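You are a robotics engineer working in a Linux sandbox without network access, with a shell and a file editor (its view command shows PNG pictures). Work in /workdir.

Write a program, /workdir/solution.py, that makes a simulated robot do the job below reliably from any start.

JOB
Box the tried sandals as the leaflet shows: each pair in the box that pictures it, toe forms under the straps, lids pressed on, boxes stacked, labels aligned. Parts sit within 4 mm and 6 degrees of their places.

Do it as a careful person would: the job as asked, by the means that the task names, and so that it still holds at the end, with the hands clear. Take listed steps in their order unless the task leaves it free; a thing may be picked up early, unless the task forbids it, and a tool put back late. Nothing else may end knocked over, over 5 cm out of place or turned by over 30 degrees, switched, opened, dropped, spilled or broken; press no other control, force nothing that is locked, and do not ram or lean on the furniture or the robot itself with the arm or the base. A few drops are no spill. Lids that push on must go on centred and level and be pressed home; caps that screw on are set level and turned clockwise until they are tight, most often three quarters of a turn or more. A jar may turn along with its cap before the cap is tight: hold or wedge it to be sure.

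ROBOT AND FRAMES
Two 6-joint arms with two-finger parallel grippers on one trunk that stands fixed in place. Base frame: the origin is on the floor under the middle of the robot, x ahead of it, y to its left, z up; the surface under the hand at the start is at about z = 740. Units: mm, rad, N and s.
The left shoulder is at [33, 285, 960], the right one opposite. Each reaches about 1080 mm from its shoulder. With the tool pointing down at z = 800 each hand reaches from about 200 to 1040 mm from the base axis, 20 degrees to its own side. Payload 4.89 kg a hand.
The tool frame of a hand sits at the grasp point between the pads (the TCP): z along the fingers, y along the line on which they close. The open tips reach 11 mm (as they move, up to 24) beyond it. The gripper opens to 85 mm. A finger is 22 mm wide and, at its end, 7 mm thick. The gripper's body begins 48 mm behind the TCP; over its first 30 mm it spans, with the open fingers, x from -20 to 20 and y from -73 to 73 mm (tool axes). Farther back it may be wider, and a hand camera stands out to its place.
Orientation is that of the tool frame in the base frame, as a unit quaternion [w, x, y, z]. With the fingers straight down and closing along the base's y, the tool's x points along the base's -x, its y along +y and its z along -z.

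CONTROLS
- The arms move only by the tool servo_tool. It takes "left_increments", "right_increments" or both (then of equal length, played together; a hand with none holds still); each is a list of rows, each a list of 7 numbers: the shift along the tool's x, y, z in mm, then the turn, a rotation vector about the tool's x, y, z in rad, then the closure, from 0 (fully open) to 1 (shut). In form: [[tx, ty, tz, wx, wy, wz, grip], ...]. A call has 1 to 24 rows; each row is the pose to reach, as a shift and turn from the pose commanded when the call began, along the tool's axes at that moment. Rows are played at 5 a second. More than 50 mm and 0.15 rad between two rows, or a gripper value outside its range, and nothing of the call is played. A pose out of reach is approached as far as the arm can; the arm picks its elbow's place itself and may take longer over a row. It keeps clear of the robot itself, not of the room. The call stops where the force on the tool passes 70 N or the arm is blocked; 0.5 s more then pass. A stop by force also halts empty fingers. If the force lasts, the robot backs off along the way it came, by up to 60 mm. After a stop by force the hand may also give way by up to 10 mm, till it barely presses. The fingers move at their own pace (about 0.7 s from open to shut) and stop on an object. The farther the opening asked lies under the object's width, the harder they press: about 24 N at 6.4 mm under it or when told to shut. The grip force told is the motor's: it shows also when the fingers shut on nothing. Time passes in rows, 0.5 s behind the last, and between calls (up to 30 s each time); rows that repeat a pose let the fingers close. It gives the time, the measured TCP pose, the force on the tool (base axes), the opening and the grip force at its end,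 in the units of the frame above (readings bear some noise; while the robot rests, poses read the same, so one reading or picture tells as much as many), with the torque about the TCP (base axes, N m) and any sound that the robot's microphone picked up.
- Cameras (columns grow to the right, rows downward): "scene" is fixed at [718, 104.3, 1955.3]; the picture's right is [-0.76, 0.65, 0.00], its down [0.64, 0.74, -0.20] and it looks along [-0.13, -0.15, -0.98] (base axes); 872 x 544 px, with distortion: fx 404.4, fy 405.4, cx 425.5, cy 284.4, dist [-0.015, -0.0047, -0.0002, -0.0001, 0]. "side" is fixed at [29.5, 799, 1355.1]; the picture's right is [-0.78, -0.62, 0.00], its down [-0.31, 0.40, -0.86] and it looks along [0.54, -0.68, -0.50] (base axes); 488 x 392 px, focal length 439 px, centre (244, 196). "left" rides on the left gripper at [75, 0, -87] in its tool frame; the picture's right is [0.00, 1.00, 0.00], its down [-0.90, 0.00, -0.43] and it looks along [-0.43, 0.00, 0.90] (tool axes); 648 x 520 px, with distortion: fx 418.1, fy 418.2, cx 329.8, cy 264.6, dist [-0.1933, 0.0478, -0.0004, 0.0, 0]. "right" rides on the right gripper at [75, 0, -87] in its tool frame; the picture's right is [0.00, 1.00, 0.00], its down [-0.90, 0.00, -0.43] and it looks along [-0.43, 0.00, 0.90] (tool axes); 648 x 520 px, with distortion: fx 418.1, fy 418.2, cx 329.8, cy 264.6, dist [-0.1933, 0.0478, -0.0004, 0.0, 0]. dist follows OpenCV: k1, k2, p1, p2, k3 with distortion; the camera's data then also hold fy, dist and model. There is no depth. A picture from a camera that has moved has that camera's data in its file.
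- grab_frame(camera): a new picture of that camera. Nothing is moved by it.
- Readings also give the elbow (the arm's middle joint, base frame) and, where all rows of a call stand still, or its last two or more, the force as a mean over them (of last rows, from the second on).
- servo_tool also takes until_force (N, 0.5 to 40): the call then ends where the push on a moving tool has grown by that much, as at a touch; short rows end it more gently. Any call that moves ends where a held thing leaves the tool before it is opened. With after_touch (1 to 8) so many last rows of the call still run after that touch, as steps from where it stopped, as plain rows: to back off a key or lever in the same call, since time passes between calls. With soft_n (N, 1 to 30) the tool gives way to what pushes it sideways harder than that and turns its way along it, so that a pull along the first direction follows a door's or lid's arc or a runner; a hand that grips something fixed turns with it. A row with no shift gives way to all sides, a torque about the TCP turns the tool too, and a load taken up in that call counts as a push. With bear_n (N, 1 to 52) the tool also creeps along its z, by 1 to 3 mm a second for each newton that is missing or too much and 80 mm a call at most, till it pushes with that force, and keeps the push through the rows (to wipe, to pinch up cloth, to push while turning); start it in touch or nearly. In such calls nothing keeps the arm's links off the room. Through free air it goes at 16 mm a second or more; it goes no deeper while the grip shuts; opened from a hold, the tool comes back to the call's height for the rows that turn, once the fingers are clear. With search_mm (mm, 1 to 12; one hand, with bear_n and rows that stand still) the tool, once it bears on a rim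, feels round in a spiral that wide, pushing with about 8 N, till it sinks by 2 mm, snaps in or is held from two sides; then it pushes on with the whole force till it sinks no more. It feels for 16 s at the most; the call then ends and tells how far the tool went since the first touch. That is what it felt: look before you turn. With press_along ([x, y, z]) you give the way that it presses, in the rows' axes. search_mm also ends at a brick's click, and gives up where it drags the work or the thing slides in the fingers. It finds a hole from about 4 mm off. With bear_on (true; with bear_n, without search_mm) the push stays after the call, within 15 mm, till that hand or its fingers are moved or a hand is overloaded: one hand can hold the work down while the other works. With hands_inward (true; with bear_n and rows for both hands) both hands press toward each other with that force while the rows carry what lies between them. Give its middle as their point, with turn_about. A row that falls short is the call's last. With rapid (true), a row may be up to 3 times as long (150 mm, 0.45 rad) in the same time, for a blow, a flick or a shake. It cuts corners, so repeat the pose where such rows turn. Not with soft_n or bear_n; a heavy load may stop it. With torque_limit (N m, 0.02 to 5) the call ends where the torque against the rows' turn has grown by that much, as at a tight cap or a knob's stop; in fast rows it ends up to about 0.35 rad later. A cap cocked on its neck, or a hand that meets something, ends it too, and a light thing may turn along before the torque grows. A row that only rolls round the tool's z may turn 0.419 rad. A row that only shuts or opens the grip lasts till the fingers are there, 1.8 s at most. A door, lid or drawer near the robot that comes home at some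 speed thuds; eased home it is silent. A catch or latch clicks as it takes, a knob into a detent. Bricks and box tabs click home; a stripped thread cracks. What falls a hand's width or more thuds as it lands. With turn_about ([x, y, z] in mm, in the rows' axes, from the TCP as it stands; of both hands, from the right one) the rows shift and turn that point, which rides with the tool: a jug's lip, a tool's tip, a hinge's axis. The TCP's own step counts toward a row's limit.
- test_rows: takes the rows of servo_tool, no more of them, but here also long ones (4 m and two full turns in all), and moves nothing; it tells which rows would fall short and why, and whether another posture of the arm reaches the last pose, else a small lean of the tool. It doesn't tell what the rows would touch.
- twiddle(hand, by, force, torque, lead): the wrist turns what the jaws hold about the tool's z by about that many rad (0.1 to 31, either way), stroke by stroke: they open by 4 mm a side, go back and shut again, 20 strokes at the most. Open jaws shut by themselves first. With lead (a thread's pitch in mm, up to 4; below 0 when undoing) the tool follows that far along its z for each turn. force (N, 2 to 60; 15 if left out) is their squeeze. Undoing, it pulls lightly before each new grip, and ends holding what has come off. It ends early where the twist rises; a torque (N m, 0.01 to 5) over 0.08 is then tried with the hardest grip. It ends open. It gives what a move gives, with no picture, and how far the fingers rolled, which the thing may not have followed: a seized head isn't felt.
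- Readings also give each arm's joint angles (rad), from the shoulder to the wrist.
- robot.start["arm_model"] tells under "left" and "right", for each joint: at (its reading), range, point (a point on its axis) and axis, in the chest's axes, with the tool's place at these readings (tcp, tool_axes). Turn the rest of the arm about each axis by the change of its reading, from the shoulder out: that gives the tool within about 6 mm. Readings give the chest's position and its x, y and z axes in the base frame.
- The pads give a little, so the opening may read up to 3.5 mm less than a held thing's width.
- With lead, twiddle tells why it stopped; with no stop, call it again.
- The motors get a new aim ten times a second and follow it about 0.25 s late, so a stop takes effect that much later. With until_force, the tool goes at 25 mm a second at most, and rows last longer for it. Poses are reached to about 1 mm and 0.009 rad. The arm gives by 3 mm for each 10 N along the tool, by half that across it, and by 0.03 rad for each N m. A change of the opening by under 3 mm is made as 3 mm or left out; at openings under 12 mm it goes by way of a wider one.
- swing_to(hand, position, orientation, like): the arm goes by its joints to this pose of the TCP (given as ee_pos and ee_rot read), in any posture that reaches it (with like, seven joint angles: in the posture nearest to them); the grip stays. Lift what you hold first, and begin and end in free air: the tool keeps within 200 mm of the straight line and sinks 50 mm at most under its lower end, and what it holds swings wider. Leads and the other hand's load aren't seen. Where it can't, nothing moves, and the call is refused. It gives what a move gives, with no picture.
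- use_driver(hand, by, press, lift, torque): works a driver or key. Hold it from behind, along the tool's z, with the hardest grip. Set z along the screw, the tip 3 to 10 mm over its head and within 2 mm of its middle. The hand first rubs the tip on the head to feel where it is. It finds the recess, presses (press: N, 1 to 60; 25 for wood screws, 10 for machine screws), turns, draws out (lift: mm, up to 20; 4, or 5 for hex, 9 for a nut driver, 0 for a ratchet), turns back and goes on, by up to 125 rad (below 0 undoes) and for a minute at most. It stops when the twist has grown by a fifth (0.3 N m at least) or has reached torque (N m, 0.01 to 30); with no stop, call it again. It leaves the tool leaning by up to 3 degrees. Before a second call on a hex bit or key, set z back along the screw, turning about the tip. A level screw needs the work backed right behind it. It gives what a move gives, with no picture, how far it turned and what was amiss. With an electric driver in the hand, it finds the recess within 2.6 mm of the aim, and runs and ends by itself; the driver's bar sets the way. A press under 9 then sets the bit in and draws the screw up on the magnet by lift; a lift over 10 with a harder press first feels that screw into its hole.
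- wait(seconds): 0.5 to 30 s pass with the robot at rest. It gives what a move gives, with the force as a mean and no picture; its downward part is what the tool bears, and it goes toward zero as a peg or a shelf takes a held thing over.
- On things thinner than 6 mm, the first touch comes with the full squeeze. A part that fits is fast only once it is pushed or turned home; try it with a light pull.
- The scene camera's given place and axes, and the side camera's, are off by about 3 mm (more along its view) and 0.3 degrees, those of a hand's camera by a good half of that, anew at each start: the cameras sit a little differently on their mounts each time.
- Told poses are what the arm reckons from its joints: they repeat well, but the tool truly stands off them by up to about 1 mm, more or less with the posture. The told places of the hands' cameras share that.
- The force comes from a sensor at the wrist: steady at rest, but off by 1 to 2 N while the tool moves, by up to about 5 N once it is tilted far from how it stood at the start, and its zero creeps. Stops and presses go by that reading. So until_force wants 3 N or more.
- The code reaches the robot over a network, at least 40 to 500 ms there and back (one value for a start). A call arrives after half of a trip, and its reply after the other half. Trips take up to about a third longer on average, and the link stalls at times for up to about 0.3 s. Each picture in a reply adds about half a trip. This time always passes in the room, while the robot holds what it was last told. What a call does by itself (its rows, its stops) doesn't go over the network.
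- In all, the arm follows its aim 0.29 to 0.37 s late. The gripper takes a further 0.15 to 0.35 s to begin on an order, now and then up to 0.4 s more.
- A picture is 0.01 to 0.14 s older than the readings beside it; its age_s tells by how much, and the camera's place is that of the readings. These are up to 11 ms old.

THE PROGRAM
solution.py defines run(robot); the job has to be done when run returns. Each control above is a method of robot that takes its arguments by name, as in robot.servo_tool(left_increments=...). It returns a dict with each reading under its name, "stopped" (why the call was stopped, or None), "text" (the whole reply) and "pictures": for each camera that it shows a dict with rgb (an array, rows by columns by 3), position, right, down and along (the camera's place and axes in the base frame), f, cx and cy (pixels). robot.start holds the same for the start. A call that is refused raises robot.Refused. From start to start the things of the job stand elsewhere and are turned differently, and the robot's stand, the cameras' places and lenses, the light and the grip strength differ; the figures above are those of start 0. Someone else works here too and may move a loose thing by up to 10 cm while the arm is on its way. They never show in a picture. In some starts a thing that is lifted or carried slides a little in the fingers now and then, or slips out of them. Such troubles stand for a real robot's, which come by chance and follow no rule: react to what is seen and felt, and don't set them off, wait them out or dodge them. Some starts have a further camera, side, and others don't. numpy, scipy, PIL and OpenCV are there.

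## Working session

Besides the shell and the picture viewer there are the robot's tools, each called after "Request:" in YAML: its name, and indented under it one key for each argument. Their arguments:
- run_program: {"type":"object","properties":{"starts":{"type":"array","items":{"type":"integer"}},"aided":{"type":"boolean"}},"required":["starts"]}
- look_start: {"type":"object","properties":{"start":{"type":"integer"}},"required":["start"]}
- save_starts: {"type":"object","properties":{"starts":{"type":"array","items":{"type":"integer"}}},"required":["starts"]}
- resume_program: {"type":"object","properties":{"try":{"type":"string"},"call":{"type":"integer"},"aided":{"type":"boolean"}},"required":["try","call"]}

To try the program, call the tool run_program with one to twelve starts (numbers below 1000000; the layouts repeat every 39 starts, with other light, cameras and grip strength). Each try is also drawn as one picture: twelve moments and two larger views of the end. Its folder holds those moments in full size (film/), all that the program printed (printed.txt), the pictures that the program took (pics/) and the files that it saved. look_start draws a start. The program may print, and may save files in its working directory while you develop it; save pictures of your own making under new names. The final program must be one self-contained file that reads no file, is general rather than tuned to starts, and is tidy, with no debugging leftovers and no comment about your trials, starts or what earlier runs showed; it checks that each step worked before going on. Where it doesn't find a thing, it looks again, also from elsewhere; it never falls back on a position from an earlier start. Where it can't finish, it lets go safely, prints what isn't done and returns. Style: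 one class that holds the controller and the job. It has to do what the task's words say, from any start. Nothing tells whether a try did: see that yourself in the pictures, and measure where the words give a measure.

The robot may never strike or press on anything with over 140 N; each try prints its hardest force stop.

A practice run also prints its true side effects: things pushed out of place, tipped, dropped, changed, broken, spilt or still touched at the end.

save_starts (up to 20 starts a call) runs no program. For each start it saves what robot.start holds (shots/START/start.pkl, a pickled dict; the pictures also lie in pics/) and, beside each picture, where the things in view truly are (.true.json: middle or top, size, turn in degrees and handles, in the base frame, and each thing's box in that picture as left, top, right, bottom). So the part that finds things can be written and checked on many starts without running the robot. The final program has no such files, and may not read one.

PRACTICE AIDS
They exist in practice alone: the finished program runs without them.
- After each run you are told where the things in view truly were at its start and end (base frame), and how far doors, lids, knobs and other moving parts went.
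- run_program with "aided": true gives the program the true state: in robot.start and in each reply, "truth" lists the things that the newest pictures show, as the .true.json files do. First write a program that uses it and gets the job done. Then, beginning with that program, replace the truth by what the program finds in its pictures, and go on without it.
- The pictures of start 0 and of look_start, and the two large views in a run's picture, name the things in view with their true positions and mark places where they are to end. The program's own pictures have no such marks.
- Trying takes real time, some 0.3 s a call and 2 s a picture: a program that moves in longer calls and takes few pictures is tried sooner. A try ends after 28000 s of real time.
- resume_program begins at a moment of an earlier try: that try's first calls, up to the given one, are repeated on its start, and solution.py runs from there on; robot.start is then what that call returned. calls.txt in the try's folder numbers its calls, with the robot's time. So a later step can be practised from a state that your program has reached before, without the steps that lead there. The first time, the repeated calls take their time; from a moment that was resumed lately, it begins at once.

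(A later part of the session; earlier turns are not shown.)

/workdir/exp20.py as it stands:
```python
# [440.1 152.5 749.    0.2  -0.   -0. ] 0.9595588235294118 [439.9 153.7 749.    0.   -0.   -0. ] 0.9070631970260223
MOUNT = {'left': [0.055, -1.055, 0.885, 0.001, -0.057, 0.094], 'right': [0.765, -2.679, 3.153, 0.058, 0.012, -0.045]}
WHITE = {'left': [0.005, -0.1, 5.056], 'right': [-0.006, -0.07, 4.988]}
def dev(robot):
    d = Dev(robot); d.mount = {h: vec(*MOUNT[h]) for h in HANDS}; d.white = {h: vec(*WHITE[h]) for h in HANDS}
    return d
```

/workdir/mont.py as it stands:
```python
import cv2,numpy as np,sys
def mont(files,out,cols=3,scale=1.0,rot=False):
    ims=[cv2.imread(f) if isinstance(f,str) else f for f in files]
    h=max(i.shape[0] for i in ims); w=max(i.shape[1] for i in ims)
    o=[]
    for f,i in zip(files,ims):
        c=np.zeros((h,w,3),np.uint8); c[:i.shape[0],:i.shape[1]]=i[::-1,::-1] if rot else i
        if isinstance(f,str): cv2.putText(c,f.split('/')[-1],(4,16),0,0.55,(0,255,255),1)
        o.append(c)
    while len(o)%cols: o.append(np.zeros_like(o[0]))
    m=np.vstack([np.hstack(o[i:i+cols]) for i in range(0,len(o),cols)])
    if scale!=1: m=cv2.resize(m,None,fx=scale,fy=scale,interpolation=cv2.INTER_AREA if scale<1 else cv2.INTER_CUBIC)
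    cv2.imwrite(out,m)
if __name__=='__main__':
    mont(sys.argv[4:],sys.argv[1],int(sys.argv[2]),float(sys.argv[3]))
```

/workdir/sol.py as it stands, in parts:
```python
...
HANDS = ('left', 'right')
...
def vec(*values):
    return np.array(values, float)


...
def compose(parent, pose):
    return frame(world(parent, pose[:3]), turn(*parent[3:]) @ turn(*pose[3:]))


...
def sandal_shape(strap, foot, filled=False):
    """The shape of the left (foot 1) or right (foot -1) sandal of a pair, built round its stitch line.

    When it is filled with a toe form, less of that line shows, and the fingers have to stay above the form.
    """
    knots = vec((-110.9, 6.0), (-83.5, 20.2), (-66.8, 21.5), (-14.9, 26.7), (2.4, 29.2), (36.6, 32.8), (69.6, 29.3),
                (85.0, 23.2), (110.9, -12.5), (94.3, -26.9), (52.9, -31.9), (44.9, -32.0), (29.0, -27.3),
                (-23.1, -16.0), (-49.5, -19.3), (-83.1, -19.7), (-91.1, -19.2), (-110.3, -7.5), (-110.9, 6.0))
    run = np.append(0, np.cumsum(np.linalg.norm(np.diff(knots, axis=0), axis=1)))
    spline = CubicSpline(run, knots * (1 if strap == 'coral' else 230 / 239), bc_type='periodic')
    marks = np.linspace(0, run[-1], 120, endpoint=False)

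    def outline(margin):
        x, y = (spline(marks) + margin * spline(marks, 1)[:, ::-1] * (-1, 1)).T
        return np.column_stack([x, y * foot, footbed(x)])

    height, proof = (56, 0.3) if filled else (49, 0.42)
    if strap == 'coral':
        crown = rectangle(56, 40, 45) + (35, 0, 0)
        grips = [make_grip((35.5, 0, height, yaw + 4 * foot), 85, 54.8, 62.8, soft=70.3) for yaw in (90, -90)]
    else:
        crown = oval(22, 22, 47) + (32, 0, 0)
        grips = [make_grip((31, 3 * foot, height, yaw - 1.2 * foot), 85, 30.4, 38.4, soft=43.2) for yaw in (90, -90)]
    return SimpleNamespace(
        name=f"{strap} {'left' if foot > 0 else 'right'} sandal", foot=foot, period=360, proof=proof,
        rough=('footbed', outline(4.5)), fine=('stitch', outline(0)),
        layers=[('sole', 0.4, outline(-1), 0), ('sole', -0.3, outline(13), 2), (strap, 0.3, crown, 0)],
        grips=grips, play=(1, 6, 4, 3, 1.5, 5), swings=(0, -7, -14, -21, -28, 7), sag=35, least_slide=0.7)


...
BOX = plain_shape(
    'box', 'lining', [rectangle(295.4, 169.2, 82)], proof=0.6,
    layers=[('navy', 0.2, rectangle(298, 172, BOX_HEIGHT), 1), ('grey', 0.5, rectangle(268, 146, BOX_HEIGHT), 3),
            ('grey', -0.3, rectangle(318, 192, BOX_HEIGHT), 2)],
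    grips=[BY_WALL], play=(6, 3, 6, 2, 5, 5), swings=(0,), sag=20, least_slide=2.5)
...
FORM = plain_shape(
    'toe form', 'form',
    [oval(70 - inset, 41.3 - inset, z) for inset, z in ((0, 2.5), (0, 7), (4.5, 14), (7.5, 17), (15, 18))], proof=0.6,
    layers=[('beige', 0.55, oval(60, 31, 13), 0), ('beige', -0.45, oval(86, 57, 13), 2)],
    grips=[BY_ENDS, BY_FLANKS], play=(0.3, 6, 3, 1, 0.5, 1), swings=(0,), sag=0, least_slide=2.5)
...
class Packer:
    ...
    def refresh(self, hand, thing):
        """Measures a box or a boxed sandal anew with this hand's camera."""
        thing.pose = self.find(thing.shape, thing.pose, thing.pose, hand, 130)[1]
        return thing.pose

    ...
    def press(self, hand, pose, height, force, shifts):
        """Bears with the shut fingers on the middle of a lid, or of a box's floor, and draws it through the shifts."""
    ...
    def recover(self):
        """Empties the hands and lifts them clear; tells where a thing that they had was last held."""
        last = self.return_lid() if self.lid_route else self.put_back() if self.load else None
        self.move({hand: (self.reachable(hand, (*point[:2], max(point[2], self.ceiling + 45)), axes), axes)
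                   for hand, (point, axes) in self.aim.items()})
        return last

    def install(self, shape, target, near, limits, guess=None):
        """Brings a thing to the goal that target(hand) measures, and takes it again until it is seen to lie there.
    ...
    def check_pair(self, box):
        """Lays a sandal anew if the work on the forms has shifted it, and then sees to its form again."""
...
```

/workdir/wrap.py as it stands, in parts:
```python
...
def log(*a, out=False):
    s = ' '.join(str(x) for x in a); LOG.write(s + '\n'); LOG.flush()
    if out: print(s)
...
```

```bash
cd /workdir && cat >> exp20.py <<'EOF'
def run(robot):
    d = dev(robot); h = 'left'
    def show(): print([(t['name'][:8], t['centre'], t['yaw']) for t in d.reply.get('truth', []) if t['centre'][0] < 600 and abs(t['centre'][1] - 153) < 100 and t['centre'][2] > z0])
    teal = robot.start['time'] > 700
    d.coral = SimpleNamespace(shape=BOX, pose=vec(440.1, 153, 749, 0, 0, 0))
    d.lagoon = SimpleNamespace(shape=BOX, pose=vec(440.1, 153, 847, 0, 0, 0))
    d.base = {k: vec(440.1, 153, 847, 0, 0, 0) for k in HANDS}
    box = d.lagoon if teal else d.coral; z0 = 840 if teal else 0
    if teal: d.ceiling += 98
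    strap = 'teal' if teal else 'coral'
    box.sandals = []
    for f in (1, -1):
        place = vec(0.5 * f, 43 * f, 4, 90 - 90 * f, 0, 0)
        s = SimpleNamespace(shape=sandal_shape(strap, f, True), place=place, form_place=vec(23.5, 1.6 * f), form=vec(23.5, 1.6 * f), pose=compose(box.pose, place))
        box.sandals.append(s); d.settled.append((FORM, compose(s.pose, vec(23.5, 0, 12, 0, 0, 0))))
    try:
        d.recover()
        d.refresh(h, box); show()
        s = box.sandals[0]
        d.refresh(h, s)
        at = compose(s.pose, vec(-60, 0, 0, 0, 0, 0))
        d.press(h, at, 15, 10, np.linspace((0, 0, 0), (7, 0, 0), 6))
        d.refresh(h, box); show()
        d.check_pair(box); d.refresh(h, box); show()
    except Exception: log(traceback.format_exc(), out=True)
EOF
cat sol.py wrap.py exp20.py > solution.py; sed -n '183,190p;397,403p' runs/075_start81/calls.txt | cut -c1-150
```

```text
183 409.9 s servo_tool
184 414.2 s servo_tool
185 414.3 s grab_frame
186 421.2 s servo_tool
187 425.2 s servo_tool
188 425.3 s grab_frame
189 429.6 s servo_tool
190 429.7 s grab_frame
397 929.3 s servo_tool
398 933.0 s servo_tool
399 933.1 s grab_frame
400 939.7 s servo_tool
401 943.4 s servo_tool
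402 943.5 s grab_frame
403 948.1 s servo_tool
```

Request:
resume_program:
  try: "075_start81"
  call: 185
  aided: true

```text
start 81: the program ran to its end; ended at 472 s after 25 calls; force stops 0; side effects: none; picture: runs/079_start81/film.png
truly, at the start (base frame, mm): coral slide sandal middle [423.0, -395.0, 775.0], turned 2.0 degrees; toe form middle [607.0, 453.0, 758.0], turned 18.0 degrees; coral slide sandal middle [437.0, 320.0, 775.0], turned 177.0 degrees; toe form middle [604.0, -353.0, 758.0], turned 170.0 degrees; lagoon sandal box middle [440.0, -63.0, 797.0], turned -90.0 degrees; teal cross-strap sandal middle [413.0, 430.0, 774.0], turned -177.0 degrees; toe form middle [729.0, 494.0, 756.0], turned 153.0 degrees; teal cross-strap sandal middle [437.0, -230.0, 774.0], turned 3.0 degrees; toe form middle [744.0, -386.0, 758.0], turned -174.0 degrees; navy box lid middle [712.0, 217.0, 763.0], turned 180.0 degrees; navy box lid middle [712.0, -127.0, 763.0], turned 180.0 degrees; number one cube middle [580.0, -484.0, 754.0], turned -88.0 degrees; number nine cube middle [642.0, -484.0, 754.0], turned -89.0 degrees; coral sandal box middle [440.0, 153.0, 797.0], turned -90.0 degrees; number three cube middle [704.0, -484.0, 754.0], turned -92.0 degrees; number nine cube middle [580.0, -546.0, 754.0], turned -94.0 degrees
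truly, at the end (base frame, mm): coral slide sandal middle [440.0, 200.0, 779.0], turned -1.0 degrees; toe form middle [465.0, 201.0, 774.0], turned 180.0 degrees; coral slide sandal middle [440.0, 112.0, 779.0], turned 178.0 degrees; toe form middle [604.0, -353.0, 758.0], turned 170.0 degrees; lagoon sandal box middle [440.0, -63.0, 797.0], turned -90.0 degrees; teal cross-strap sandal middle [413.0, 430.0, 774.0], turned -177.0 degrees; toe form middle [416.0, 115.0, 774.0], turned -1.0 degrees; teal cross-strap sandal middle [437.0, -230.0, 774.0], turned 3.0 degrees; toe form middle [744.0, -386.0, 758.0], turned -174.0 degrees; navy box lid middle [712.0, 217.0, 763.0], turned 180.0 degrees; navy box lid middle [712.0, -127.0, 763.0], turned 180.0 degrees; coral sandal box middle [441.0, 157.0, 797.0], turned -91.0 degrees; returns board middle [540.0, 45.0, 744.0], turned -90.0 degrees; number nine cube middle [580.0, -546.0, 754.0], turned -94.0 degrees; number two cube middle [580.0, -608.0, 754.0], turned -85.0 degrees; number one cube middle [580.0, -484.0, 754.0], turned -88.0 degrees
[('coral sl', [438.0, 195.0, 779.0], 0.0), ('toe form', [463.0, 197.0, 774.0], -179.0), ('coral sl', [440.0, 108.0, 779.0], 179.0), ('toe form', [416.0, 110.0, 774.0], 0.0), ('coral sa', [440.0, 153.0, 797.0], -90.0)]
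[('coral sl', [440.0, 200.0, 779.0], -1.0), ('toe form', [465.0, 201.0, 774.0], 180.0), ('coral sl', [440.0, 112.0, 779.0], 178.0), ('toe form', [416.0, 115.0, 774.0], -1.0), ('coral sa', [441.0, 157.0, 797.0], -91.0)]
[('coral sl', [440.0, 200.0, 779.0], -1.0), ('toe form', [465.0, 201.0, 774.0], 180.0), ('coral sl', [440.0, 112.0, 779.0], 178.0), ('toe form', [416.0, 115.0, 774.0], -1.0), ('coral sa', [441.0, 157.0, 797.0], -91.0)]
```

```bash
cd /workdir && python - <<'EOF'
s=open('exp20.py').read()
s=s.replace("""        at = compose(s.pose, vec(-60, 0, 0, 0, 0, 0))
        d.press(h, at, 15, 10, np.linspace((0, 0, 0), (7, 0, 0), 6))
        d.refresh(h, box); show()
        d.check_pair(box); d.refresh(h, box); show()
""","""        for s in box.sandals:
            _, s.pose = d.install(s.shape, lambda hh: compose(compose(box.pose, s.place), vec(7, 0, 0, 0, 0, 0)), s.pose, (3, 3, 3), s.pose)
        d.refresh(h, box); show()
        d.check_pair(box); d.refresh(h, box); show()
""")
open('exp20.py','w').write(s)
EOF
cat sol.py wrap.py exp20.py > solution.py
```

```text
(no output)
```

Request:
resume_program:
  try: "075_start81"
  call: 185
  aided: true

```text
start 81: the program ran to its end; ended at 763 s after 171 calls; force stops 0; side effects: none; picture: runs/080_start81/film.png
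truly, at the start (base frame, mm): coral slide sandal middle [423.0, -395.0, 775.0], turned 2.0 degrees; toe form middle [607.0, 453.0, 758.0], turned 18.0 degrees; coral slide sandal middle [437.0, 320.0, 775.0], turned 177.0 degrees; toe form middle [604.0, -353.0, 758.0], turned 170.0 degrees; lagoon sandal box middle [440.0, -63.0, 797.0], turned -90.0 degrees; teal cross-strap sandal middle [413.0, 430.0, 774.0], turned -177.0 degrees; toe form middle [729.0, 494.0, 756.0], turned 153.0 degrees; teal cross-strap sandal middle [437.0, -230.0, 774.0], turned 3.0 degrees; toe form middle [744.0, -386.0, 758.0], turned -174.0 degrees; navy box lid middle [712.0, 217.0, 763.0], turned 180.0 degrees; navy box lid middle [712.0, -127.0, 763.0], turned 180.0 degrees; number one cube middle [580.0, -484.0, 754.0], turned -88.0 degrees; number nine cube middle [642.0, -484.0, 754.0], turned -89.0 degrees; coral sandal box middle [440.0, 153.0, 797.0], turned -90.0 degrees; number three cube middle [704.0, -484.0, 754.0], turned -92.0 degrees; number nine cube middle [580.0, -546.0, 754.0], turned -94.0 degrees
truly, at the end (base frame, mm): coral slide sandal middle [536.0, 197.0, 779.0], turned -14.0 degrees; toe form middle [563.0, 193.0, 774.0], turned 167.0 degrees; coral slide sandal middle [489.0, 111.0, 779.0], turned 171.0 degrees; toe form middle [604.0, -353.0, 758.0], turned 170.0 degrees; lagoon sandal box middle [440.0, -63.0, 797.0], turned -90.0 degrees; teal cross-strap sandal middle [413.0, 430.0, 774.0], turned -177.0 degrees; toe form middle [465.0, 116.0, 774.0], turned -8.0 degrees; teal cross-strap sandal middle [437.0, -230.0, 774.0], turned 3.0 degrees; toe form middle [744.0, -386.0, 758.0], turned -174.0 degrees; navy box lid middle [753.0, 206.0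, 766.0], turned 180.0 degrees; navy box lid middle [712.0, -127.0, 763.0], turned 180.0 degrees; coral sandal box middle [501.0, 154.0, 797.0], turned -98.0 degrees; returns board middle [540.0, 45.0, 744.0], turned -90.0 degrees; boxing leaflet middle [934.0, 66.0, 873.0], turned -90.0 degrees; number nine cube middle [580.0, -546.0, 754.0], turned -94.0 degrees; number two cube middle [580.0, -608.0, 754.0], turned -85.0 degrees
in the fingers
[('coral sl', [445.0, 196.0, 779.0], -1.0), ('toe form', [470.0, 198.0, 774.0], 180.0), ('coral sl', [435.0, 109.0, 779.0], 179.0), ('toe form', [411.0, 111.0, 774.0], 0.0), ('coral sa', [440.0, 153.0, 797.0], -90.0)]
   EXC in pick c50 v14: stopped in row 3 (left hand): the held thing left the tool; the commanded pose is now the measured one
   EXC in load_offset c62 v17: the coral left sandal is not in the fingers
   EXC in pick c76 v20: stopped in row 3 (left hand): the held thing left the tool; the commanded pose is now the measured one
   EXC in pick c88 v23: stopped in row 3 (left hand): the held thing left the tool; the commanded pose is now the measured one
   EXC in load_offset c100 v26: the coral left sandal is not in the fingers
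   EXC in pick c114 v29: stopped in row 3 (left hand): the held thing left the tool; the commanded pose is now the measured one
   EXC in load_offset c126 v32: the coral left sandal is not in the fingers
   EXC in pick c140 v35: stopped in row 3 (left hand): the held thing left the tool; the commanded pose is now the measured one
   EXC in load_offset c152 v38: the coral left sandal is not in the fingers
   EXC in set_down c168 v42: stopped in row 3 (left hand): the held thing left the tool; the commanded pose is now the measured one
   EXC in install c171 v42: the coral left sandal could not be put in its place
Traceback (most recent call last):
  File "solution.py", line 1344, in run
    d.check_pair(box); d.refresh(h, box); show()
    ~~~~~~~~~~~~^^^^^
  File "solution.py", line 1298, in f
    try: r = inner(s, *a, **k)
             ~~~~~^^^^^^^^^^^^
  File "solution.py", line 1212, in check_pair
    self.pack_sandal(box, sandal)
    ~~~~~~~~~~~~~~~~^^^^^^^^^^^^^
  File "solution.py", line 1186, in pack_sandal
    hand, sandal.pose = self.install(sandal.shape, lambda hand: compose(self.steady(hand, box), sandal.place),
                        ~~~~~~~~~~~~^^^^^^^^^^^^^^^^^^^^^^^^^^^^^^^^^^^^^^^^^^^^^^^^^^^^^^^^^^^^^^^^^^^^^^^^^^
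  File "solution.py", line 1298, in f
    try: r = inner(s, *a, **k)
             ~~~~~^^^^^^^^^^^^
  File "solution.py", line 852, in install
    raise RuntimeError(f'the {shape.name} could not be put in its place')
RuntimeError: the coral left sandal could not be put in its place
```

Request:
resume_program:
  try: "075_start81"
  call: 399
  aided: true

```text
start 81: the program ran to its end; ended at 1149 s after 120 calls; force stops 0; side effects: none; picture: runs/081_start81/film.png
truly, at the start (base frame, mm): coral slide sandal middle [423.0, -395.0, 775.0], turned 2.0 degrees; toe form middle [607.0, 453.0, 758.0], turned 18.0 degrees; coral slide sandal middle [437.0, 320.0, 775.0], turned 177.0 degrees; toe form middle [604.0, -353.0, 758.0], turned 170.0 degrees; lagoon sandal box middle [440.0, -63.0, 797.0], turned -90.0 degrees; teal cross-strap sandal middle [413.0, 430.0, 774.0], turned -177.0 degrees; toe form middle [729.0, 494.0, 756.0], turned 153.0 degrees; teal cross-strap sandal middle [437.0, -230.0, 774.0], turned 3.0 degrees; toe form middle [744.0, -386.0, 758.0], turned -174.0 degrees; navy box lid middle [712.0, 217.0, 763.0], turned 180.0 degrees; navy box lid middle [712.0, -127.0, 763.0], turned 180.0 degrees; number one cube middle [580.0, -484.0, 754.0], turned -88.0 degrees; number nine cube middle [642.0, -484.0, 754.0], turned -89.0 degrees; coral sandal box middle [440.0, 153.0, 797.0], turned -90.0 degrees; number three cube middle [704.0, -484.0, 754.0], turned -92.0 degrees; number nine cube middle [580.0, -546.0, 754.0], turned -94.0 degrees
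truly, at the end (base frame, mm): coral slide sandal middle [438.0, 196.0, 779.0], turned 0.0 degrees; toe form middle [463.0, 197.0, 774.0], turned -179.0 degrees; toe form middle [604.0, -353.0, 758.0], turned 170.0 degrees; lagoon sandal box middle [439.0, 152.0, 895.0], turned -89.0 degrees; teal cross-strap sandal middle [439.0, 195.0, 876.0], turned 0.0 degrees; teal cross-strap sandal middle [431.0, 110.0, 876.0], turned -179.0 degrees; toe form middle [743.0, -386.0, 758.0], turned -175.0 degrees; navy box lid middle [440.0, 153.0, 833.0], turned -90.0 degrees; navy box lid middle [712.0, -127.0, 763.0], turned 180.0 degrees; coral sandal box middle [440.0, 153.0, 797.0], turned -90.0 degrees; returns board middle [540.0, 45.0, 744.0], turned -90.0 degrees; number nine cube middle [580.0, -546.0, 754.0], turned -94.0 degrees; number two cube middle [580.0, -608.0, 754.0], turned -85.0 degrees; number one cube middle [580.0, -484.0, 754.0], turned -88.0 degrees; number nine cube middle [580.0, -670.0, 754.0], turned -90.0 degrees
[('lagoon s', [439.0, 152.0, 895.0], -89.0), ('teal cro', [439.0, 196.0, 876.0], 0.0), ('teal cro', [439.0, 109.0, 876.0], -180.0)]
[('lagoon s', [439.0, 152.0, 895.0], -89.0), ('teal cro', [447.0, 194.0, 876.0], 2.0), ('teal cro', [431.0, 110.0, 876.0], -179.0)]
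   EXC in find c120 v38: 'float' object has no attribute 'astype'
Traceback (most recent call last):
  File "solution.py", line 1344, in run
    d.check_pair(box); d.refresh(h, box); show()
    ~~~~~~~~~~~~^^^^^
  File "solution.py", line 1298, in f
    try: r = inner(s, *a, **k)
             ~~~~~^^^^^^^^^^^^
  File "solution.py", line 1213, in check_pair
    self.insert_form(sandal, hand)
    ~~~~~~~~~~~~~~~~^^^^^^^^^^^^^^
  File "solution.py", line 1298, in f
    try: r = inner(s, *a, **k)
             ~~~~~^^^^^^^^^^^^
  File "solution.py", line 931, in insert_form
    hand, pose = self.install(FORM, heel, near, (7, 2.5, 5), near if hand else None)
                 ~~~~~~~~~~~~^^^^^^^^^^^^^^^^^^^^^^^^^^^^^^^^^^^^^^^^^^^^^^^^^^^^^^^
  File "solution.py", line 1298, in f
    try: r = inner(s, *a, **k)
             ~~~~~^^^^^^^^^^^^
  File "solution.py", line 826, in install
    hand, pose, view = self.find(shape, guess, near, hand)
                       ~~~~~~~~~^^^^^^^^^^^^^^^^^^^^^^^^^^
  File "solution.py", line 1298, in f
    try: r = inner(s, *a, **k)
             ~~~~~^^^^^^^^^^^^
  File "solution.py", line 618, in find
    for place in self.candidates(shape, guess, near, radius):
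                 ~~~~~~~~~~~~~~~^^^^^^^^^^^^^^^^^^^^^^^^^^^^
  File "solution.py", line 611, in candidates
    yield from shown(BOARD)
               ~~~~~^^^^^^^
  File "solution.py", line 606, in shown
    poses = self.search(shape, self.overview, vec(*near[:2], floor), radius)
  File "solution.py", line 548, in search
    charts = [self.chart(name, views, ground + (0, 0, corners[:, 2].mean()))
              ~~~~~~~~~~^^^^^^^^^^^^^^^^^^^^^^^^^^^^^^^^^^^^^^^^^^^^^^^^^^^^
  File "solution.py", line 530, in chart
    return (total / weights).astype(np.float32)
           ^^^^^^^^^^^^^^^^^^^^^^^^
AttributeError: 'float' object has no attribute 'astype'
```

```bash
cd /workdir && grep -v '^ *fit' runs/080_start81/log.txt | cut -c1-220 | head -90
```

```text
 > recover c0 t414 ()
 > find c1 t416 (box, [440.1 153.  749.    0.    0.    0. ], [440.1 153.  749.    0.    0.    0. ], left, 130)
 < find (left, [440.3 152.4 749.    0.2   0.   -0. ], v1)
 > find c4 t424 (coral left sandal, [440.6 196.  753.    0.    0.    0. ], [440.6 196.  753.    0.    0.    0. ], left, 130)
 < find (left, [439.  194.9 753.    0.5  -0.   -0. ], v2)
 > install c7 t432 (coral left sandal, [439.  194.9 753.    0.5  -0.   -0. ], (3, 3, 3), [439.  194.9 753.    0.5  -0.   -0. ])
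    > find c7 t432 (coral left sandal, [439.  194.9 753.    0.5  -0.   -0. ], [439.  194.9 753.    0.5  -0.   -0. ], None)
    < find (left, [438.9 194.7 753.    0.5  -0.   -0. ], v3)
    > pick c9 t434 (left, coral left sandal, grip94, [438.9 194.7 753.    0.5  -0.   -0. ], v3, [438.9 194.7 753.    0.5  -0.   -0. ])
       > load_offset c14 t443 ()
   EXC in load_offset c14 v4: the coral left sandal is not in the fingers
    > recover c14 t443 ()
       > put_back c14 t443 ()
          > let_go c14 t443 (left, 80.8) 55.9 4.9 [-2.4  0.5  2.1]
       < put_back [438.8 194.7 753.    0.5  -0.   -0. ]
    < recover [438.8 194.7 753.    0.5  -0.   -0. ]
    > find c17 t447 (coral left sandal, [438.8 194.7 753.    0.5   0.    0. ], [439.  194.9 753.    0.5  -0.   -0. ], left)
    < find (left, [446.1 195.8 753.   -0.3  -0.   -0. ], v5)
 < install (left, [446.1 195.8 753.   -0.3  -0.   -0. ])
 > install c19 t450 (coral right sandal, [439.6 110.  753.  180.    0.    0. ], (3, 3, 3), [439.6 110.  753.  180.    0.    0. ])
    > find c19 t450 (coral right sandal, [439.6 110.  753.  180.    0.    0. ], [439.6 110.  753.  180.    0.    0. ], None)
    < find (left, [440.5 107.7 753.  178.7   0.   -0. ], v6)
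    > pick c22 t457 (left, coral right sandal, grip86, [440.5 107.7 753.  178.7   0.   -0. ], v6, [440.5 107.7 753.  178.7   0.   -0. ])
       !short 27 left [405.7 108.6 808.3] [406.7 108.3 810.7] [0.9 0.4 5.2]
       > load_offset c27 t466 ()
   EXC in load_offset c27 v7: the coral right sandal is not in the fingers
    > recover c27 t466 ()
       > put_back c27 t466 ()
          > let_go c27 t466 (left, 80.8) 55.6 2.1 [0.9 0.4 5.2]
             !short 29 left [406.7 108.2 841. ] [405.5 109.2 838.7] [ 0.4  0.6 -0.8]
       < put_back [440.5 107.8 753.  178.7  -0.   -0. ]
    < recover [440.5 107.8 753.  178.7  -0.   -0. ]
    > find c30 t472 (coral right sandal, [440.5 107.8 753.  178.7   0.    0. ], [439.6 110.  753.  180.    0.    0. ], left)
    < find (left, [434.6 108.6 753.  179.5   0.   -0. ], v8)
 < install (left, [434.6 108.6 753.  179.5   0.   -0. ])
 > find c32 t474 (box, [440.3 152.4 749.    0.2   0.   -0. ], [440.3 152.4 749.    0.2   0.   -0. ], left, 130)
 < find (left, [439.8 152.1 749.    0.1  -0.   -0. ], v9)
 > check_pair c34 t477 (box)
    > find c34 t477 (box, [439.8 152.1 749.    0.1  -0.   -0. ], [439.8 152.1 749.    0.1  -0.   -0. ], left, 130)
    < find (left, [439.9 152.3 749.    0.   -0.    0. ], v10)
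    > find c36 t479 (coral left sandal, [446.1 195.8 753.   -0.3  -0.   -0. ], [446.1 195.8 753.   -0.3  -0.   -0. ], left, 130)
    < find (left, [445.6 195.8 753.   -0.4  -0.   -0. ], v11)
    > install c39 t487 (coral left sandal, [440.3 195.3 753.    0.   -0.    0. ], (1.8, 1.8, 2.2), [445.6 195.8 753.   -0.4  -0.   -0. ])
       > find c39 t487 (coral left sandal, [445.6 195.8 753.   -0.4  -0.   -0. ], [440.3 195.3 753.    0.   -0.    0. ], None)
       < find (left, [445.6 195.8 753.   -0.4  -0.   -0. ], v12)
       > find c41 t489 (box, [439.9 152.3 749.    0.   -0.    0. ], [439.9 152.3 749.    0.   -0.    0. ], left, 130)
       < find (left, [439.9 152.4 749.    0.1  -0.   -0. ], v13)
       > pick c44 t497 (left, coral left sandal, grip94, [445.6 195.8 753.   -0.4  -0.   -0. ], v12, [445.6 195.8 753.   -0.4  -0.   -0. ])
          !stop 50 stopped in row 3 (left hand): the held thing left the tool; the commanded pose is now the measured one ('l', [479.5, 195.4, 813.1], [0.7, 0.5, 0.3], 54.8)
   EXC in pick c50 v14: stopped in row 3 (left hand): the held thing left the tool; the commanded pose is now the measured one
       > recover c50 t511 ()
       > find c51 t513 (coral left sandal, [445.6 195.8 753.   -0.4  -0.   -0. ], [440.3 195.3 753.    0.   -0.    0. ], left)
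       < find (left, [455.2 196.8 753.   -1.3   0.   -0. ], v15)
       > find c53 t515 (box, [439.9 152.4 749.    0.1  -0.   -0. ], [439.9 152.4 749.    0.1  -0.   -0. ], left, 130)
       < find (left, [442.9 152.4 749.   -0.2  -0.   -0. ], v16)
       > pick c56 t522 (left, coral left sandal, grip94, [455.2 196.8 753.   -1.3   0.   -0. ], v15, [445.6 195.8 753.   -0.4  -0.   -0. ])
          > load_offset c62 t537 ()
   EXC in load_offset c62 v17: the coral left sandal is not in the fingers
       > recover c62 t537 ()
          > put_back c62 t537 ()
             > let_go c62 t537 (left, 80.8) 55.6 2.1 [-2.4  0.7  5.2]
                !short 64 left [490.8 195.9 841.4] [490.6 196.  838.7] [-0.2  0.9 -0.8]
          < put_back [455.  196.6 753.   -1.4  -0.   -0. ]
       < recover [455.  196.6 753.   -1.4  -0.   -0. ]
       > find c65 t542 (coral left sandal, [455.  196.6 753.   -1.4   0.    0. ], [440.3 195.3 753.    0.   -0.    0. ], left)
       < find (left, [463.1 197.2 753.   -2.2  -0.   -0. ], v18)
       > find c67 t545 (box, [442.9 152.4 749.   -0.2  -0.   -0. ], [442.9 152.4 749.   -0.2  -0.   -0. ], left, 130)
       < find (left, [445.6 152.6 749.   -0.5  -0.   -0. ], v19)
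       > pick c70 t552 (left, coral left sandal, grip94, [463.1 197.2 753.   -2.2  -0.   -0. ], v18, [445.6 195.8 753.   -0.4  -0.   -0. ])
          !stop 76 stopped in row 3 (left hand): the held thing left the tool; the commanded pose is now the measured one ('l', [498.8, 196.1, 812.7], [0.0, 0.4, 0.6], 54.8)
   EXC in pick c76 v20: stopped in row 3 (left hand): the held thing left the tool; the commanded pose is now the measured one
       > recover c76 t566 ()
       > find c77 t568 (coral left sandal, [463.1 197.2 753.   -2.2  -0.   -0. ], [440.3 195.3 753.    0.   -0.    0. ], left)
       < find (left, [474.8 198.9 753.   -3.8  -0.   -0. ], v21)
       > find c79 t570 (box, [445.6 152.6 749.   -0.5  -0.   -0. ], [445.6 152.6 749.   -0.5  -0.   -0. ], left, 130)
       < find (left, [451.5 153.5 749.   -1.4  -0.    0. ], v22)
       > pick c82 t577 (left, coral left sandal, grip94, [474.8 198.9 753.   -3.8  -0.   -0. ], v21, [445.6 195.8 753.   -0.4  -0.   -0. ])
          !stop 88 stopped in row 3 (left hand): the held thing left the tool; the commanded pose is now the measured one ('l', [510.9, 196.3, 811.9], [0.0, 0.6, 1.0], 55.2)
   EXC in pick c88 v23: stopped in row 3 (left hand): the held thing left the tool; the commanded pose is now the measured one
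       > recover c88 t592 ()
       > find c89 t594 (coral left sandal, [474.8 198.9 753.   -3.8  -0.   -0. ], [440.3 195.3 753.    0.   -0.    0. ], left)
       < find (left, [483.4 199.3 753.   -5.1  -0.   -0. ], v24)
       > find c91 t596 (box, [451.5 153.5 749.   -1.4  -0.    0. ], [451.5 153.5 749.   -1.4  -0.    0. ], left, 130)
       < find (left, [456.6 153.8 749.   -2.1  -0.    0. ], v25)
       > pick c94 t603 (left, coral left sandal, grip94, [483.4 199.3 753.   -5.1  -0.   -0. ], v24, [445.6 195.8 753.   -0.4  -0.   -0. ])
          > load_offset c100 t617 ()
   EXC in load_offset c100 v26: the coral left sandal is not in the fingers
       > recover c100 t617 ()
          > put_back c100 t617 ()
             > let_go c100 t617 (left, 80.8) 55.6 1.9 [-1.8  1.2  4.9]
```

```bash
cd /workdir && grep -n 'check_pair' runs/081_start81/log.txt; awk '/> check_pair/{f=1} f' runs/081_start81/log.txt | cut -c1-220 | head -90
```

```text
179: > check_pair c83 t1078 (box)
279:    d.check_pair(box); d.refresh(h, box); show()
284:  File "solution.py", line 1213, in check_pair
 > check_pair c83 t1078 (box)
    > find c83 t1078 (box, [439.1 151.5 847.    0.8  -0.   -0. ], [439.1 151.5 847.    0.8  -0.   -0. ], left, 130)
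       fit box [26] g [439.1 151.5 847.    0.8  -0.   -0. ] -> [439.  151.3 846.9   0.8  -0.1  -0.1] q 0.97 ERR [-0.1 -0.6 -0.1] -0.2 ttilt 0
       fit box [26] g [439.1 151.5 847.    0.8   0.    0. ] -> [439.  151.4 847.    0.8  -0.   -0. ] q 0.97 ERR [ 0.  -0.6 -0. ] -0.2 ttilt 0
       fit box [26] g [439.  151.3 847.    0.8   0.    0. ] -> [439.  151.4 847.    0.8  -0.   -0. ] q 0.97 ERR [ 0.  -0.6 -0. ] -0.2 ttilt 0
    < find (left, [439.  151.4 847.    0.8  -0.   -0. ], v26)
    > square_up c85 t1080 (left, box, [440.1 153.  847.    0.    0.    0. ], 3.5)
    > find c85 t1080 (teal left sandal, [447.7 194.2 851.    1.6   0.    0. ], [447.7 194.2 851.    1.6   0.    0. ], left, 130)
       fit teal left sandal [27] g [447.7 194.2 851.    1.6   0.    0. ] -> [447.6 194.  850.8   1.7   0.4   1.1] q 0.74 ERR [ 0.8 -0.4 -0.7] -0.3 ttilt 0
       fit teal left sandal [27] g [447.7 194.2 851.    1.6   0.    0. ] -> [447.4 193.8 851.    1.7   0.    0. ] q 0.74 ERR [ 0.4 -0.2 -0.5] -0.3 ttilt 0
       fit teal left sandal [27] g [447.6 194.  851.    1.7   0.    0. ] -> [447.4 193.8 851.    1.7   0.    0. ] q 0.74 ERR [ 0.4 -0.2 -0.5] -0.3 ttilt 0
    < find (left, [447.4 193.8 851.    1.7   0.    0. ], v27)
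    > install c88 t1088 (teal left sandal, [438.9 194.4 851.    0.8  -0.   -0. ], (1.8, 1.8, 2.2), [447.4 193.8 851.    1.7   0.    0. ])
       > find c88 t1088 (teal left sandal, [447.4 193.8 851.    1.7   0.    0. ], [438.9 194.4 851.    0.8  -0.   -0. ], None)
          fit teal left sandal [28] g [447.4 193.8 851.    1.7   0.    0. ] -> [447.8 194.  851.    1.7   0.3   1.2] q 0.75 ERR [ 0.9 -0.5 -0.5] -0.3 ttilt 0
          fit teal left sandal [28] g [447.4 193.8 851.    1.7   0.    0. ] -> [447.6 193.8 851.    1.7   0.    0. ] q 0.75 ERR [ 0.6 -0.2 -0.5] -0.3 ttilt 0
          fit teal left sandal [28] g [447.8 194.  851.    1.7   0.    0. ] -> [447.6 193.8 851.    1.7   0.    0. ] q 0.75 ERR [ 0.6 -0.2 -0.5] -0.3 ttilt 0
       < find (left, [447.6 193.8 851.    1.7   0.    0. ], v28)
       > find c90 t1090 (box, [439.  151.4 847.    0.8  -0.   -0. ], [439.  151.4 847.    0.8  -0.   -0. ], left, 130)
          fit box [29] g [439.  151.4 847.    0.8  -0.   -0. ] -> [439.3 151.4 846.9   0.8  -0.1  -0.2] q 0.98 ERR [ 0.2 -0.4 -0.1] -0.2 ttilt 0
          fit box [29] g [439.  151.4 847.    0.8   0.    0. ] -> [439.2 151.7 847.    0.8  -0.   -0. ] q 0.98 ERR [ 0.2 -0.3 -0. ] -0.2 ttilt 0
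          fit box [29] g [439.3 151.4 847.    0.8   0.    0. ] -> [439.2 151.7 847.    0.8  -0.   -0. ] q 0.98 ERR [ 0.2 -0.3 -0. ] -0.2 ttilt 0
       < find (left, [439.2 151.7 847.    0.8  -0.   -0. ], v29)
       > square_up c93 t1097 (left, box, [440.1 153.  847.    0.    0.    0. ], 3.5)
       > pick c93 t1097 (left, teal left sandal, grip89, [447.6 193.8 851.    1.7   0.    0. ], v28, [447.6 193.8 851.    1.7   0.    0. ])
          fit teal left sandal [28, 30] g [447.6 193.8 851.    1.7   0.    0. ] -> [447.6 194.  851.    1.7   0.4   0.9] q 0.75 ERR [ 0.8 -0.4 -0.5] -0.3 ttilt 0
          fit teal left sandal [28, 30] g [447.6 193.8 851.    1.7   0.    0. ] -> [447.3 193.8 851.    1.6   0.    0. ] q 0.75 ERR [ 0.3 -0.2 -0.5] -0.4 ttilt 0
          fit teal left sandal [28, 30] g [447.6 194.  851.    1.7   0.    0. ] -> [447.3 193.8 851.    1.6   0.    0. ] q 0.75 ERR [ 0.3 -0.2 -0.5] -0.4 ttilt 0
          > load_offset c99 t1112 ()
             fit teal left sandal [31] g [447.3 193.8 851.    1.6   0.    0. ] -> [447.5 194.3 849.5   1.4   0.4   1.4] q 0.75 ERR [ 0.7  0.7 -1. ] -0.6 ttilt 0
             fit teal left sandal [31] g [454.4 194.  847.6   1.6  -7.    0. ] -> [448.3 194.4 849.3   1.6   0.8   1.6] q 0.71 ERR [ 1.6  0.7 -1.2] -0.4 ttilt 0
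             fit teal left sandal [31] g [461.8 194.2 845.2   1.6 -14.    0. ] -> [460.7 195.3 848.8  -0.1 -13.1   0.3] q 0.08 ERR [ 8.2  2.2 -2.4] -2.1 ttilt 0
             fit teal left sandal [31] g [469.5 194.4 843.6   1.6 -21.    0. ] -> [468.7 191.3 845.6   1.2 -20.5   0.6] q 0.01 ERR [13.1 -2.1 -6.5] -0.8 ttilt 0
             fit teal left sandal [31] g [477.3 194.7 843.    1.6 -28.    0. ] -> [477.5 189.7 842.6   3.8 -28.1  -0.2] q 0.04 ERR [ 19.   -4.  -10.8] 1.8 ttilt 0
             fit teal left sandal [31] g [440.8 193.6 855.2   1.6   7.    0. ] -> [445.2 193.1 851.3   1.   -0.9   0.4] q 0.55 ERR [-2.2 -0.1  0.8] -1.0 ttilt 0
          < load_offset [ 0.2  0.5 -1.5 -0.2  0.4  1.4]
       < pick True
       < pick w 39.1 [-0.6  1.1  2.2] grasp [29.9  4.1 58.2 89.5  1.1 -0.6]
       > set_down c100 t1112 ([439.9 195.3 851.    0.4  -0.   -0. ])
          > load_offset c101 t1115 ()
             fit teal left sandal [32] g [440.4 189.7 965.9   0.1  -0.2  -0. ] -> [439.9 189.  966.2   0.9  -0.7  -0.1] q 0.75 ERR [ 0.6 -0.9 -1.3] -0.1 ttilt 1
             fit teal left sandal [32] g [447.4 189.7 962.6   0.1  -7.2  -0. ] -> [440.5 189.  966.2   1.   -0.4  -0.2] q 0.71 ERR [ 1.4 -0.9 -1.3] 0.0 ttilt 1
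             fit teal left sandal [32] g [454.9 189.7 960.1   0.2 -14.2  -0. ] -> [453.4 191.4 964.9  -2.6 -13.3   0.3] q 0.09 ERR [ 8.8  1.5 -3.3] -3.6 ttilt 1
             fit teal left sandal [32] g [462.5 189.7 958.6   0.2 -21.2  -0. ] -> [461.9 193.  960.2  -4.3 -20.8   0.3] q 0.06 ERR [14.2  3.5 -8.9] -5.3 ttilt 1
             fit teal left sandal [32] g [470.3 189.8 958.    0.2 -28.2  -0. ] -> [470.4 185.1 957.8   3.9 -28.4  -1.3] q 0.03 ERR [ 19.7  -5.2 -12.7] 2.9 ttilt 1
             fit teal left sandal [32] g [433.8 189.7 970.1   0.1   6.8  -0. ] -> [438.9 189.  966.4   0.6  -1.6   0.1] q 0.67 ERR [-0.8 -1.  -1.1] -0.4 ttilt 1
          < load_offset [-0.5 -0.7  0.3  0.7 -0.5 -0. ]
          > load_offset c104 t1122 ()
             fit teal left sandal [33] g [440.1 189.  860.4   0.4   0.1  -0.2] -> [439.9 188.8 860.4   0.5  -0.4  -0.2] q 0.74 ERR [-0.3 -1.1 -1.1] 0.5 ttilt 2
             fit teal left sandal [33] g [447.2 189.1 857.    0.4  -6.9  -0.2] -> [440.5 188.7 860.4   0.6  -0.   -0.4] q 0.70 ERR [ 0.5 -1.1 -1.1] 0.6 ttilt 2
             fit teal left sandal [33] g [454.6 189.1 854.5   0.4 -13.9  -0.2] -> [454.2 191.5 855.8  -3.3 -13.6  -0.9] q 0.07 ERR [ 8.5  2.3 -6.4] -3.3 ttilt 2
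             fit teal left sandal [33] g [462.3 189.2 852.9   0.5 -20.9  -0.2] -> [462.5 184.9 852.4   0.9 -21.    0.3] q 0.02 ERR [ 13.7  -5.4 -10.8] 0.9 ttilt 2
             fit teal left sandal [33] g [470.1 189.2 852.3   0.5 -27.9  -0.3] -> [470.2 184.7 852.    3.4 -28.1  -1. ] q 0.04 ERR [ 18.6  -5.5 -12.4] 3.4 ttilt 2
             fit teal left sandal [33] g [433.6 189.  864.6   0.4   7.1  -0.2] -> [438.7 188.7 860.7   0.1  -1.3  -0.1] q 0.65 ERR [-1.8 -1.2 -0.8] 0.1 ttilt 2
          < load_offset [-0.3 -0.3  0.   0.1 -0.4 -0. ]
          > let_go c107 t1125 (left, 56.4) 38.4 26.6 [-1.2  1.4 -2.1]
       > find c109 t1128 (teal left sandal, [439.9 195.3 851.    0.4  -0.   -0. ], [438.9 194.4 851.    0.8  -0.   -0. ], left)
          fit teal left sandal [34] g [439.9 195.3 851.    0.4  -0.   -0. ] -> [440.3 194.3 850.8   0.4   0.3   1.3] q 0.75 ERR [ 1.4 -1.2 -0.7] 0.4 ttilt 0
          fit teal left sandal [34] g [439.9 195.3 851.    0.4   0.    0. ] -> [440.1 194.  851.    0.4   0.    0. ] q 0.75 ERR [ 1.1 -1.  -0.5] 0.4 ttilt 0
          fit teal left sandal [34] g [440.3 194.3 851.    0.4   0.    0. ] -> [440.1 194.  851.    0.4   0.    0. ] q 0.75 ERR [ 1.1 -1.  -0.5] 0.4 ttilt 0
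       < find (left, [440.1 194.  851.    0.4   0.    0. ], v34)
       > find c111 t1130 (box, [439.2 151.7 847.    0.8  -0.   -0. ], [439.2 151.7 847.    0.8  -0.   -0. ], left, 130)
          fit box [35] g [439.2 151.7 847.    0.8  -0.   -0. ] -> [439.4 151.5 847.    0.8  -0.   -0.1] q 0.98 ERR [ 0.4 -0.4  0. ] -0.2 ttilt 0
          fit box [35] g [439.2 151.7 847.    0.8   0.    0. ] -> [439.4 151.6 847.    0.8  -0.   -0. ] q 0.98 ERR [ 0.4 -0.4 -0. ] -0.2 ttilt 0
          fit box [35] g [439.4 151.5 847.    0.8   0.    0. ] -> [439.4 151.6 847.    0.8  -0.   -0. ] q 0.98 ERR [ 0.4 -0.4 -0. ] -0.2 ttilt 0
       < find (left, [439.4 151.6 847.    0.8  -0.   -0. ], v35)
       > square_up c114 t1138 (left, box, [440.1 153.  847.    0.    0.    0. ], 3.5)
    < install (left, [440.1 194.  851.    0.4   0.    0. ])
    > insert_form c114 t1138 (teal left sandal, left)
       > form_in_sandal c114 t1138 (left, teal left sandal)
          fit teal left sandal [36] g [440.1 194.  851.    0.4   0.    0. ] -> [440.2 194.6 851.    0.4   0.    0. ] q 0.73 ERR [ 1.2 -0.4 -0.5] 0.4 ttilt 0
          fit toe form [36] g [463.7 197.  863.6   0.4   1.2   0. ] -> [463.7 197.  863.6   0.4   1.2   0. ] q 0.00 ERR [ 0.9 -0.  98.6] -0.6 ttilt 1
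          fit toe form [36] g [450.2 196.9 864.    0.4   2.    0. ] -> [452.2 208.4 863.9   0.9   2.    0. ] q 0.15 ERR [-10.5  11.4  98.9] -0.1 ttilt 1
          fit toe form [36] g [436.7 196.8 864.3   0.4   2.7   0. ] -> [436.7 196.3 864.3   0.4   2.7  -0. ] q 0.02 ERR [-25.9  -0.7  99.3] -0.6 ttilt 1
          fit toe form [36] g [423.2 196.7 864.9   0.4   2.8   0. ] -> [423.2 196.7 864.9   0.4   2.8   0. ] q 0.00 ERR [-39.4  -0.3  99.9] -0.6 ttilt 1
          fit toe form [36] g [409.7 196.6 865.6   0.4   2.8   0. ] -> [409.7 196.6 865.6   0.4   2.8   0. ] q 0.00 ERR [-52.9  -0.4 100.6] -0.6 ttilt 1
          fit toe form [36] g [396.2 196.5 865.9   0.4   2.    0. ] -> [393.1 189.5 866.    2.    2.    0.1] q 0.04 ERR [-69.6  -7.5 101. ] 1.0 ttilt 1
          fit toe form [36] g [382.7 196.4 866.2   0.4   1.3   0. ] -> [381.4 189.2 866.3   1.2   1.3   0. ] q 0.12 ERR [-81.4  -7.8 101.3] 0.2 ttilt 1
          fit teal left sandal [37] g [440.2 194.6 851.    0.4   0.    0. ] -> [440.3 194.7 851.    0.4   0.    0. ] q 0.77 ERR [ 1.3 -0.3 -0.5] 0.4 ttilt 0
          fit toe form [37] g [463.7 197.1 863.6   0.4   1.2   0. ] -> [463.7 197.1 863.6   0.4   1.2   0. ] q 0.00 ERR [ 0.9  0.1 98.6] -0.6 ttilt 1
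          fit toe form [37] g [450.2 197.  864.    0.4   2.    0. ] -> [453.1 207.9 863.9   1.3   2.    0. ] q 0.05 ERR [-9.6 10.9 98.9] 0.3 ttilt 1
          fit toe form [37] g [436.7 196.9 864.3   0.4   2.7   0. ] -> [436.7 196.9 864.3   0.4   2.7   0. ] q 0.00 ERR [-25.8  -0.1  99.3] -0.6 ttilt 1
          fit toe form [37] g [423.2 196.8 864.9   0.4   2.8   0. ] -> [423.2 196.8 864.9   0.4   2.8   0. ] q 0.00 ERR [-39.3  -0.2  99.9] -0.6 ttilt 1
          fit toe form [37] g [409.7 196.7 865.6   0.4   2.8   0. ] -> [409.7 196.7 865.6   0.4   2.8   0. ] q 0.00 ERR [-52.8  -0.3 100.6] -0.6 ttilt 1
          fit toe form [37] g [396.2 196.6 865.9   0.4   2.    0. ] -> [395.  197.3 866.    0.2   2.   -0. ] q 0.01 ERR [-67.7   0.3 100.9] -0.8 ttilt 1
          fit toe form [37] g [382.7 196.5 866.2   0.4   1.3   0. ] -> [381.  196.  866.3   0.5   1.3   0. ] q 0.05 ERR [-81.8  -1.  101.3] -0.5 ttilt 1
       > install c118 t1145 (toe form, [381.8 185.6 866.3   0.4   0.    0. ], (7, 2.5, 5), [381.8 185.6 866.3   0.4   0.    0. ])
          > find c118 t1145 (toe form, [381.8 185.6 866.3   0.4   0.    0. ], [381.8 185.6 866.3   0.4   0.    0. ], None)
             fit toe form [38] g [381.8 185.6 866.3   0.4   0.    0. ] -> [391.5 174.3 869.9  -2.5  -0.7   0.7] q 0.17 ERR [-24.7  64.2 104.9] -2.5 ttilt 1
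             fit toe form [38] g [381.8 185.6 866.3   0.4   0.    0. ] -> [392.4 173.4 866.3  -3.6  -0.    0. ] q 0.16 ERR [-23.6  63.4 101.3] -3.6 ttilt 1
```

```bash
cd /workdir && cat pc.py; wc -l runs/075_start81/calls.txt; sed -i 's/height, proof = (56, 0.3) if filled/height, proof = (52, 0.3) if filled/' sol.py && cat sol.py wrap.py exp20.py > solution.py; ls runs/075_start81/pics | wc -l; ls runs/075_start81/pics | tail -90 | grep png | tr '\n' ' '
```

```text
import sys,glob
run=sys.argv[1]; P=sorted(f.split('/')[-1][:-4] for f in glob.glob(f'runs/{run}/pics/*.png') if '/000_' not in f)
C=[l.split() for l in open(f'runs/{run}/calls.txt') if 'grab_frame' in l]
lo,hi=int(sys.argv[2]),int(sys.argv[3])
print(' '.join(f'{p}=c{c[0]}' for p,c in zip(P,C) if lo<=int(p[:3])<=hi))
465 runs/075_start81/calls.txt
264
319_left.png 326_left.png 329_left.png 332_right.png 334_right.png 336_right.png 341_right.png 344_right.png 347_right.png 353_right.png 357_right.png 359_right.png 361_right.png 363_right.png 367_right.png 370_right.png 373_right.png 380_right.png 382_right.png 393_right.png 400_right.png 402_right.png 404_right.png 406_right.png 410_right.png 413_right.png 416_right.png 424_right.png 427_right.png 440_right.png 448_right.png 451_right.png 454_left.png 457_left.png 458_right.png 475_left.png 476_right.png 478_left.png 479_right.png 488_left.png 495_left.png 497_left.png 503_left.png 509_left.png 515_left.png 
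```

Request:
resume_program:
  try: "075_start81"
  call: 185
  aided: true

```text
start 81: the program ran to its end; ended at 666 s after 141 calls; force stops 0; side effects: none; picture: runs/082_start81/film.png
truly, at the start (base frame, mm): coral slide sandal middle [423.0, -395.0, 775.0], turned 2.0 degrees; toe form middle [607.0, 453.0, 758.0], turned 18.0 degrees; coral slide sandal middle [437.0, 320.0, 775.0], turned 177.0 degrees; toe form middle [604.0, -353.0, 758.0], turned 170.0 degrees; lagoon sandal box middle [440.0, -63.0, 797.0], turned -90.0 degrees; teal cross-strap sandal middle [413.0, 430.0, 774.0], turned -177.0 degrees; toe form middle [729.0, 494.0, 756.0], turned 153.0 degrees; teal cross-strap sandal middle [437.0, -230.0, 774.0], turned 3.0 degrees; toe form middle [744.0, -386.0, 758.0], turned -174.0 degrees; navy box lid middle [712.0, 217.0, 763.0], turned 180.0 degrees; navy box lid middle [712.0, -127.0, 763.0], turned 180.0 degrees; number one cube middle [580.0, -484.0, 754.0], turned -88.0 degrees; number nine cube middle [642.0, -484.0, 754.0], turned -89.0 degrees; coral sandal box middle [440.0, 153.0, 797.0], turned -90.0 degrees; number three cube middle [704.0, -484.0, 754.0], turned -92.0 degrees; number nine cube middle [580.0, -546.0, 754.0], turned -94.0 degrees
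truly, at the end (base frame, mm): coral slide sandal middle [440.0, 194.0, 779.0], turned 1.0 degrees; toe form middle [470.0, 196.0, 774.0], turned -179.0 degrees; coral slide sandal middle [439.0, 109.0, 779.0], turned 180.0 degrees; toe form middle [604.0, -353.0, 758.0], turned 170.0 degrees; lagoon sandal box middle [440.0, -63.0, 797.0], turned -90.0 degrees; teal cross-strap sandal middle [413.0, 430.0, 774.0], turned -177.0 degrees; toe form middle [410.0, 113.0, 774.0], turned -1.0 degrees; teal cross-strap sandal middle [437.0, -230.0, 774.0], turned 3.0 degrees; toe form middle [744.0, -386.0, 758.0], turned -174.0 degrees; navy box lid middle [712.0, 217.0, 763.0], turned 180.0 degrees; navy box lid middle [712.0, -127.0, 763.0], turned 180.0 degrees; coral sandal box middle [441.0, 151.0, 797.0], turned -90.0 degrees; returns board middle [540.0, 45.0, 744.0], turned -90.0 degrees; number nine cube middle [580.0, -546.0, 754.0], turned -94.0 degrees; number two cube middle [580.0, -608.0, 754.0], turned -85.0 degrees; number one cube middle [580.0, -484.0, 754.0], turned -88.0 degrees
[('coral sl', [438.0, 195.0, 779.0], 0.0), ('toe form', [463.0, 197.0, 774.0], -179.0), ('coral sl', [440.0, 108.0, 779.0], 179.0), ('toe form', [416.0, 110.0, 774.0], 0.0), ('coral sa', [440.0, 153.0, 797.0], -90.0)]
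   EXC in set_down c36 v11: stopped in row 9 (left hand): the held thing left the tool; the commanded pose is now the measured one
[('coral sl', [447.0, 194.0, 779.0], 1.0), ('toe form', [476.0, 196.0, 774.0], -180.0), ('coral sl', [434.0, 108.0, 779.0], -180.0), ('toe form', [405.0, 113.0, 774.0], -1.0), ('coral sa', [440.0, 152.0, 797.0], -90.0)]
The toe form in the coral left sandal seems to be over 4 mm off its place.
The toe form in the coral right sandal seems to be over 4 mm off its place.
[('coral sl', [440.0, 194.0, 779.0], 1.0), ('toe form', [470.0, 196.0, 774.0], -179.0), ('coral sl', [439.0, 109.0, 779.0], 180.0), ('toe form', [410.0, 113.0, 774.0], -1.0), ('coral sa', [441.0, 151.0, 797.0], -90.0)]
```

```bash
cd /workdir && python pc.py 075_start81 400 520; sed -i 's/height, proof = (52, 0.3) if filled/height, proof = (56, 0.3) if filled/' sol.py && cat sol.py wrap.py exp20.py > solution.py; python mont.py tmp/m.png 5 0.4 runs/075_start81/pics/{400,404,410,413,416,424,427,440,448,451}_right.png
```

```text
400_right=c353 402_right=c355 404_right=c357 406_right=c359 410_right=c363 413_right=c366 416_right=c369 424_right=c376 427_right=c379 440_right=c391 448_right=c399 451_right=c402 454_left=c405 457_left=c407 458_right=c408 475_left=c424 476_right=c425 478_left=c427 479_right=c428 488_left=c437 495_left=c443 497_left=c445 503_left=c451 509_left=c457 515_left=c463
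```

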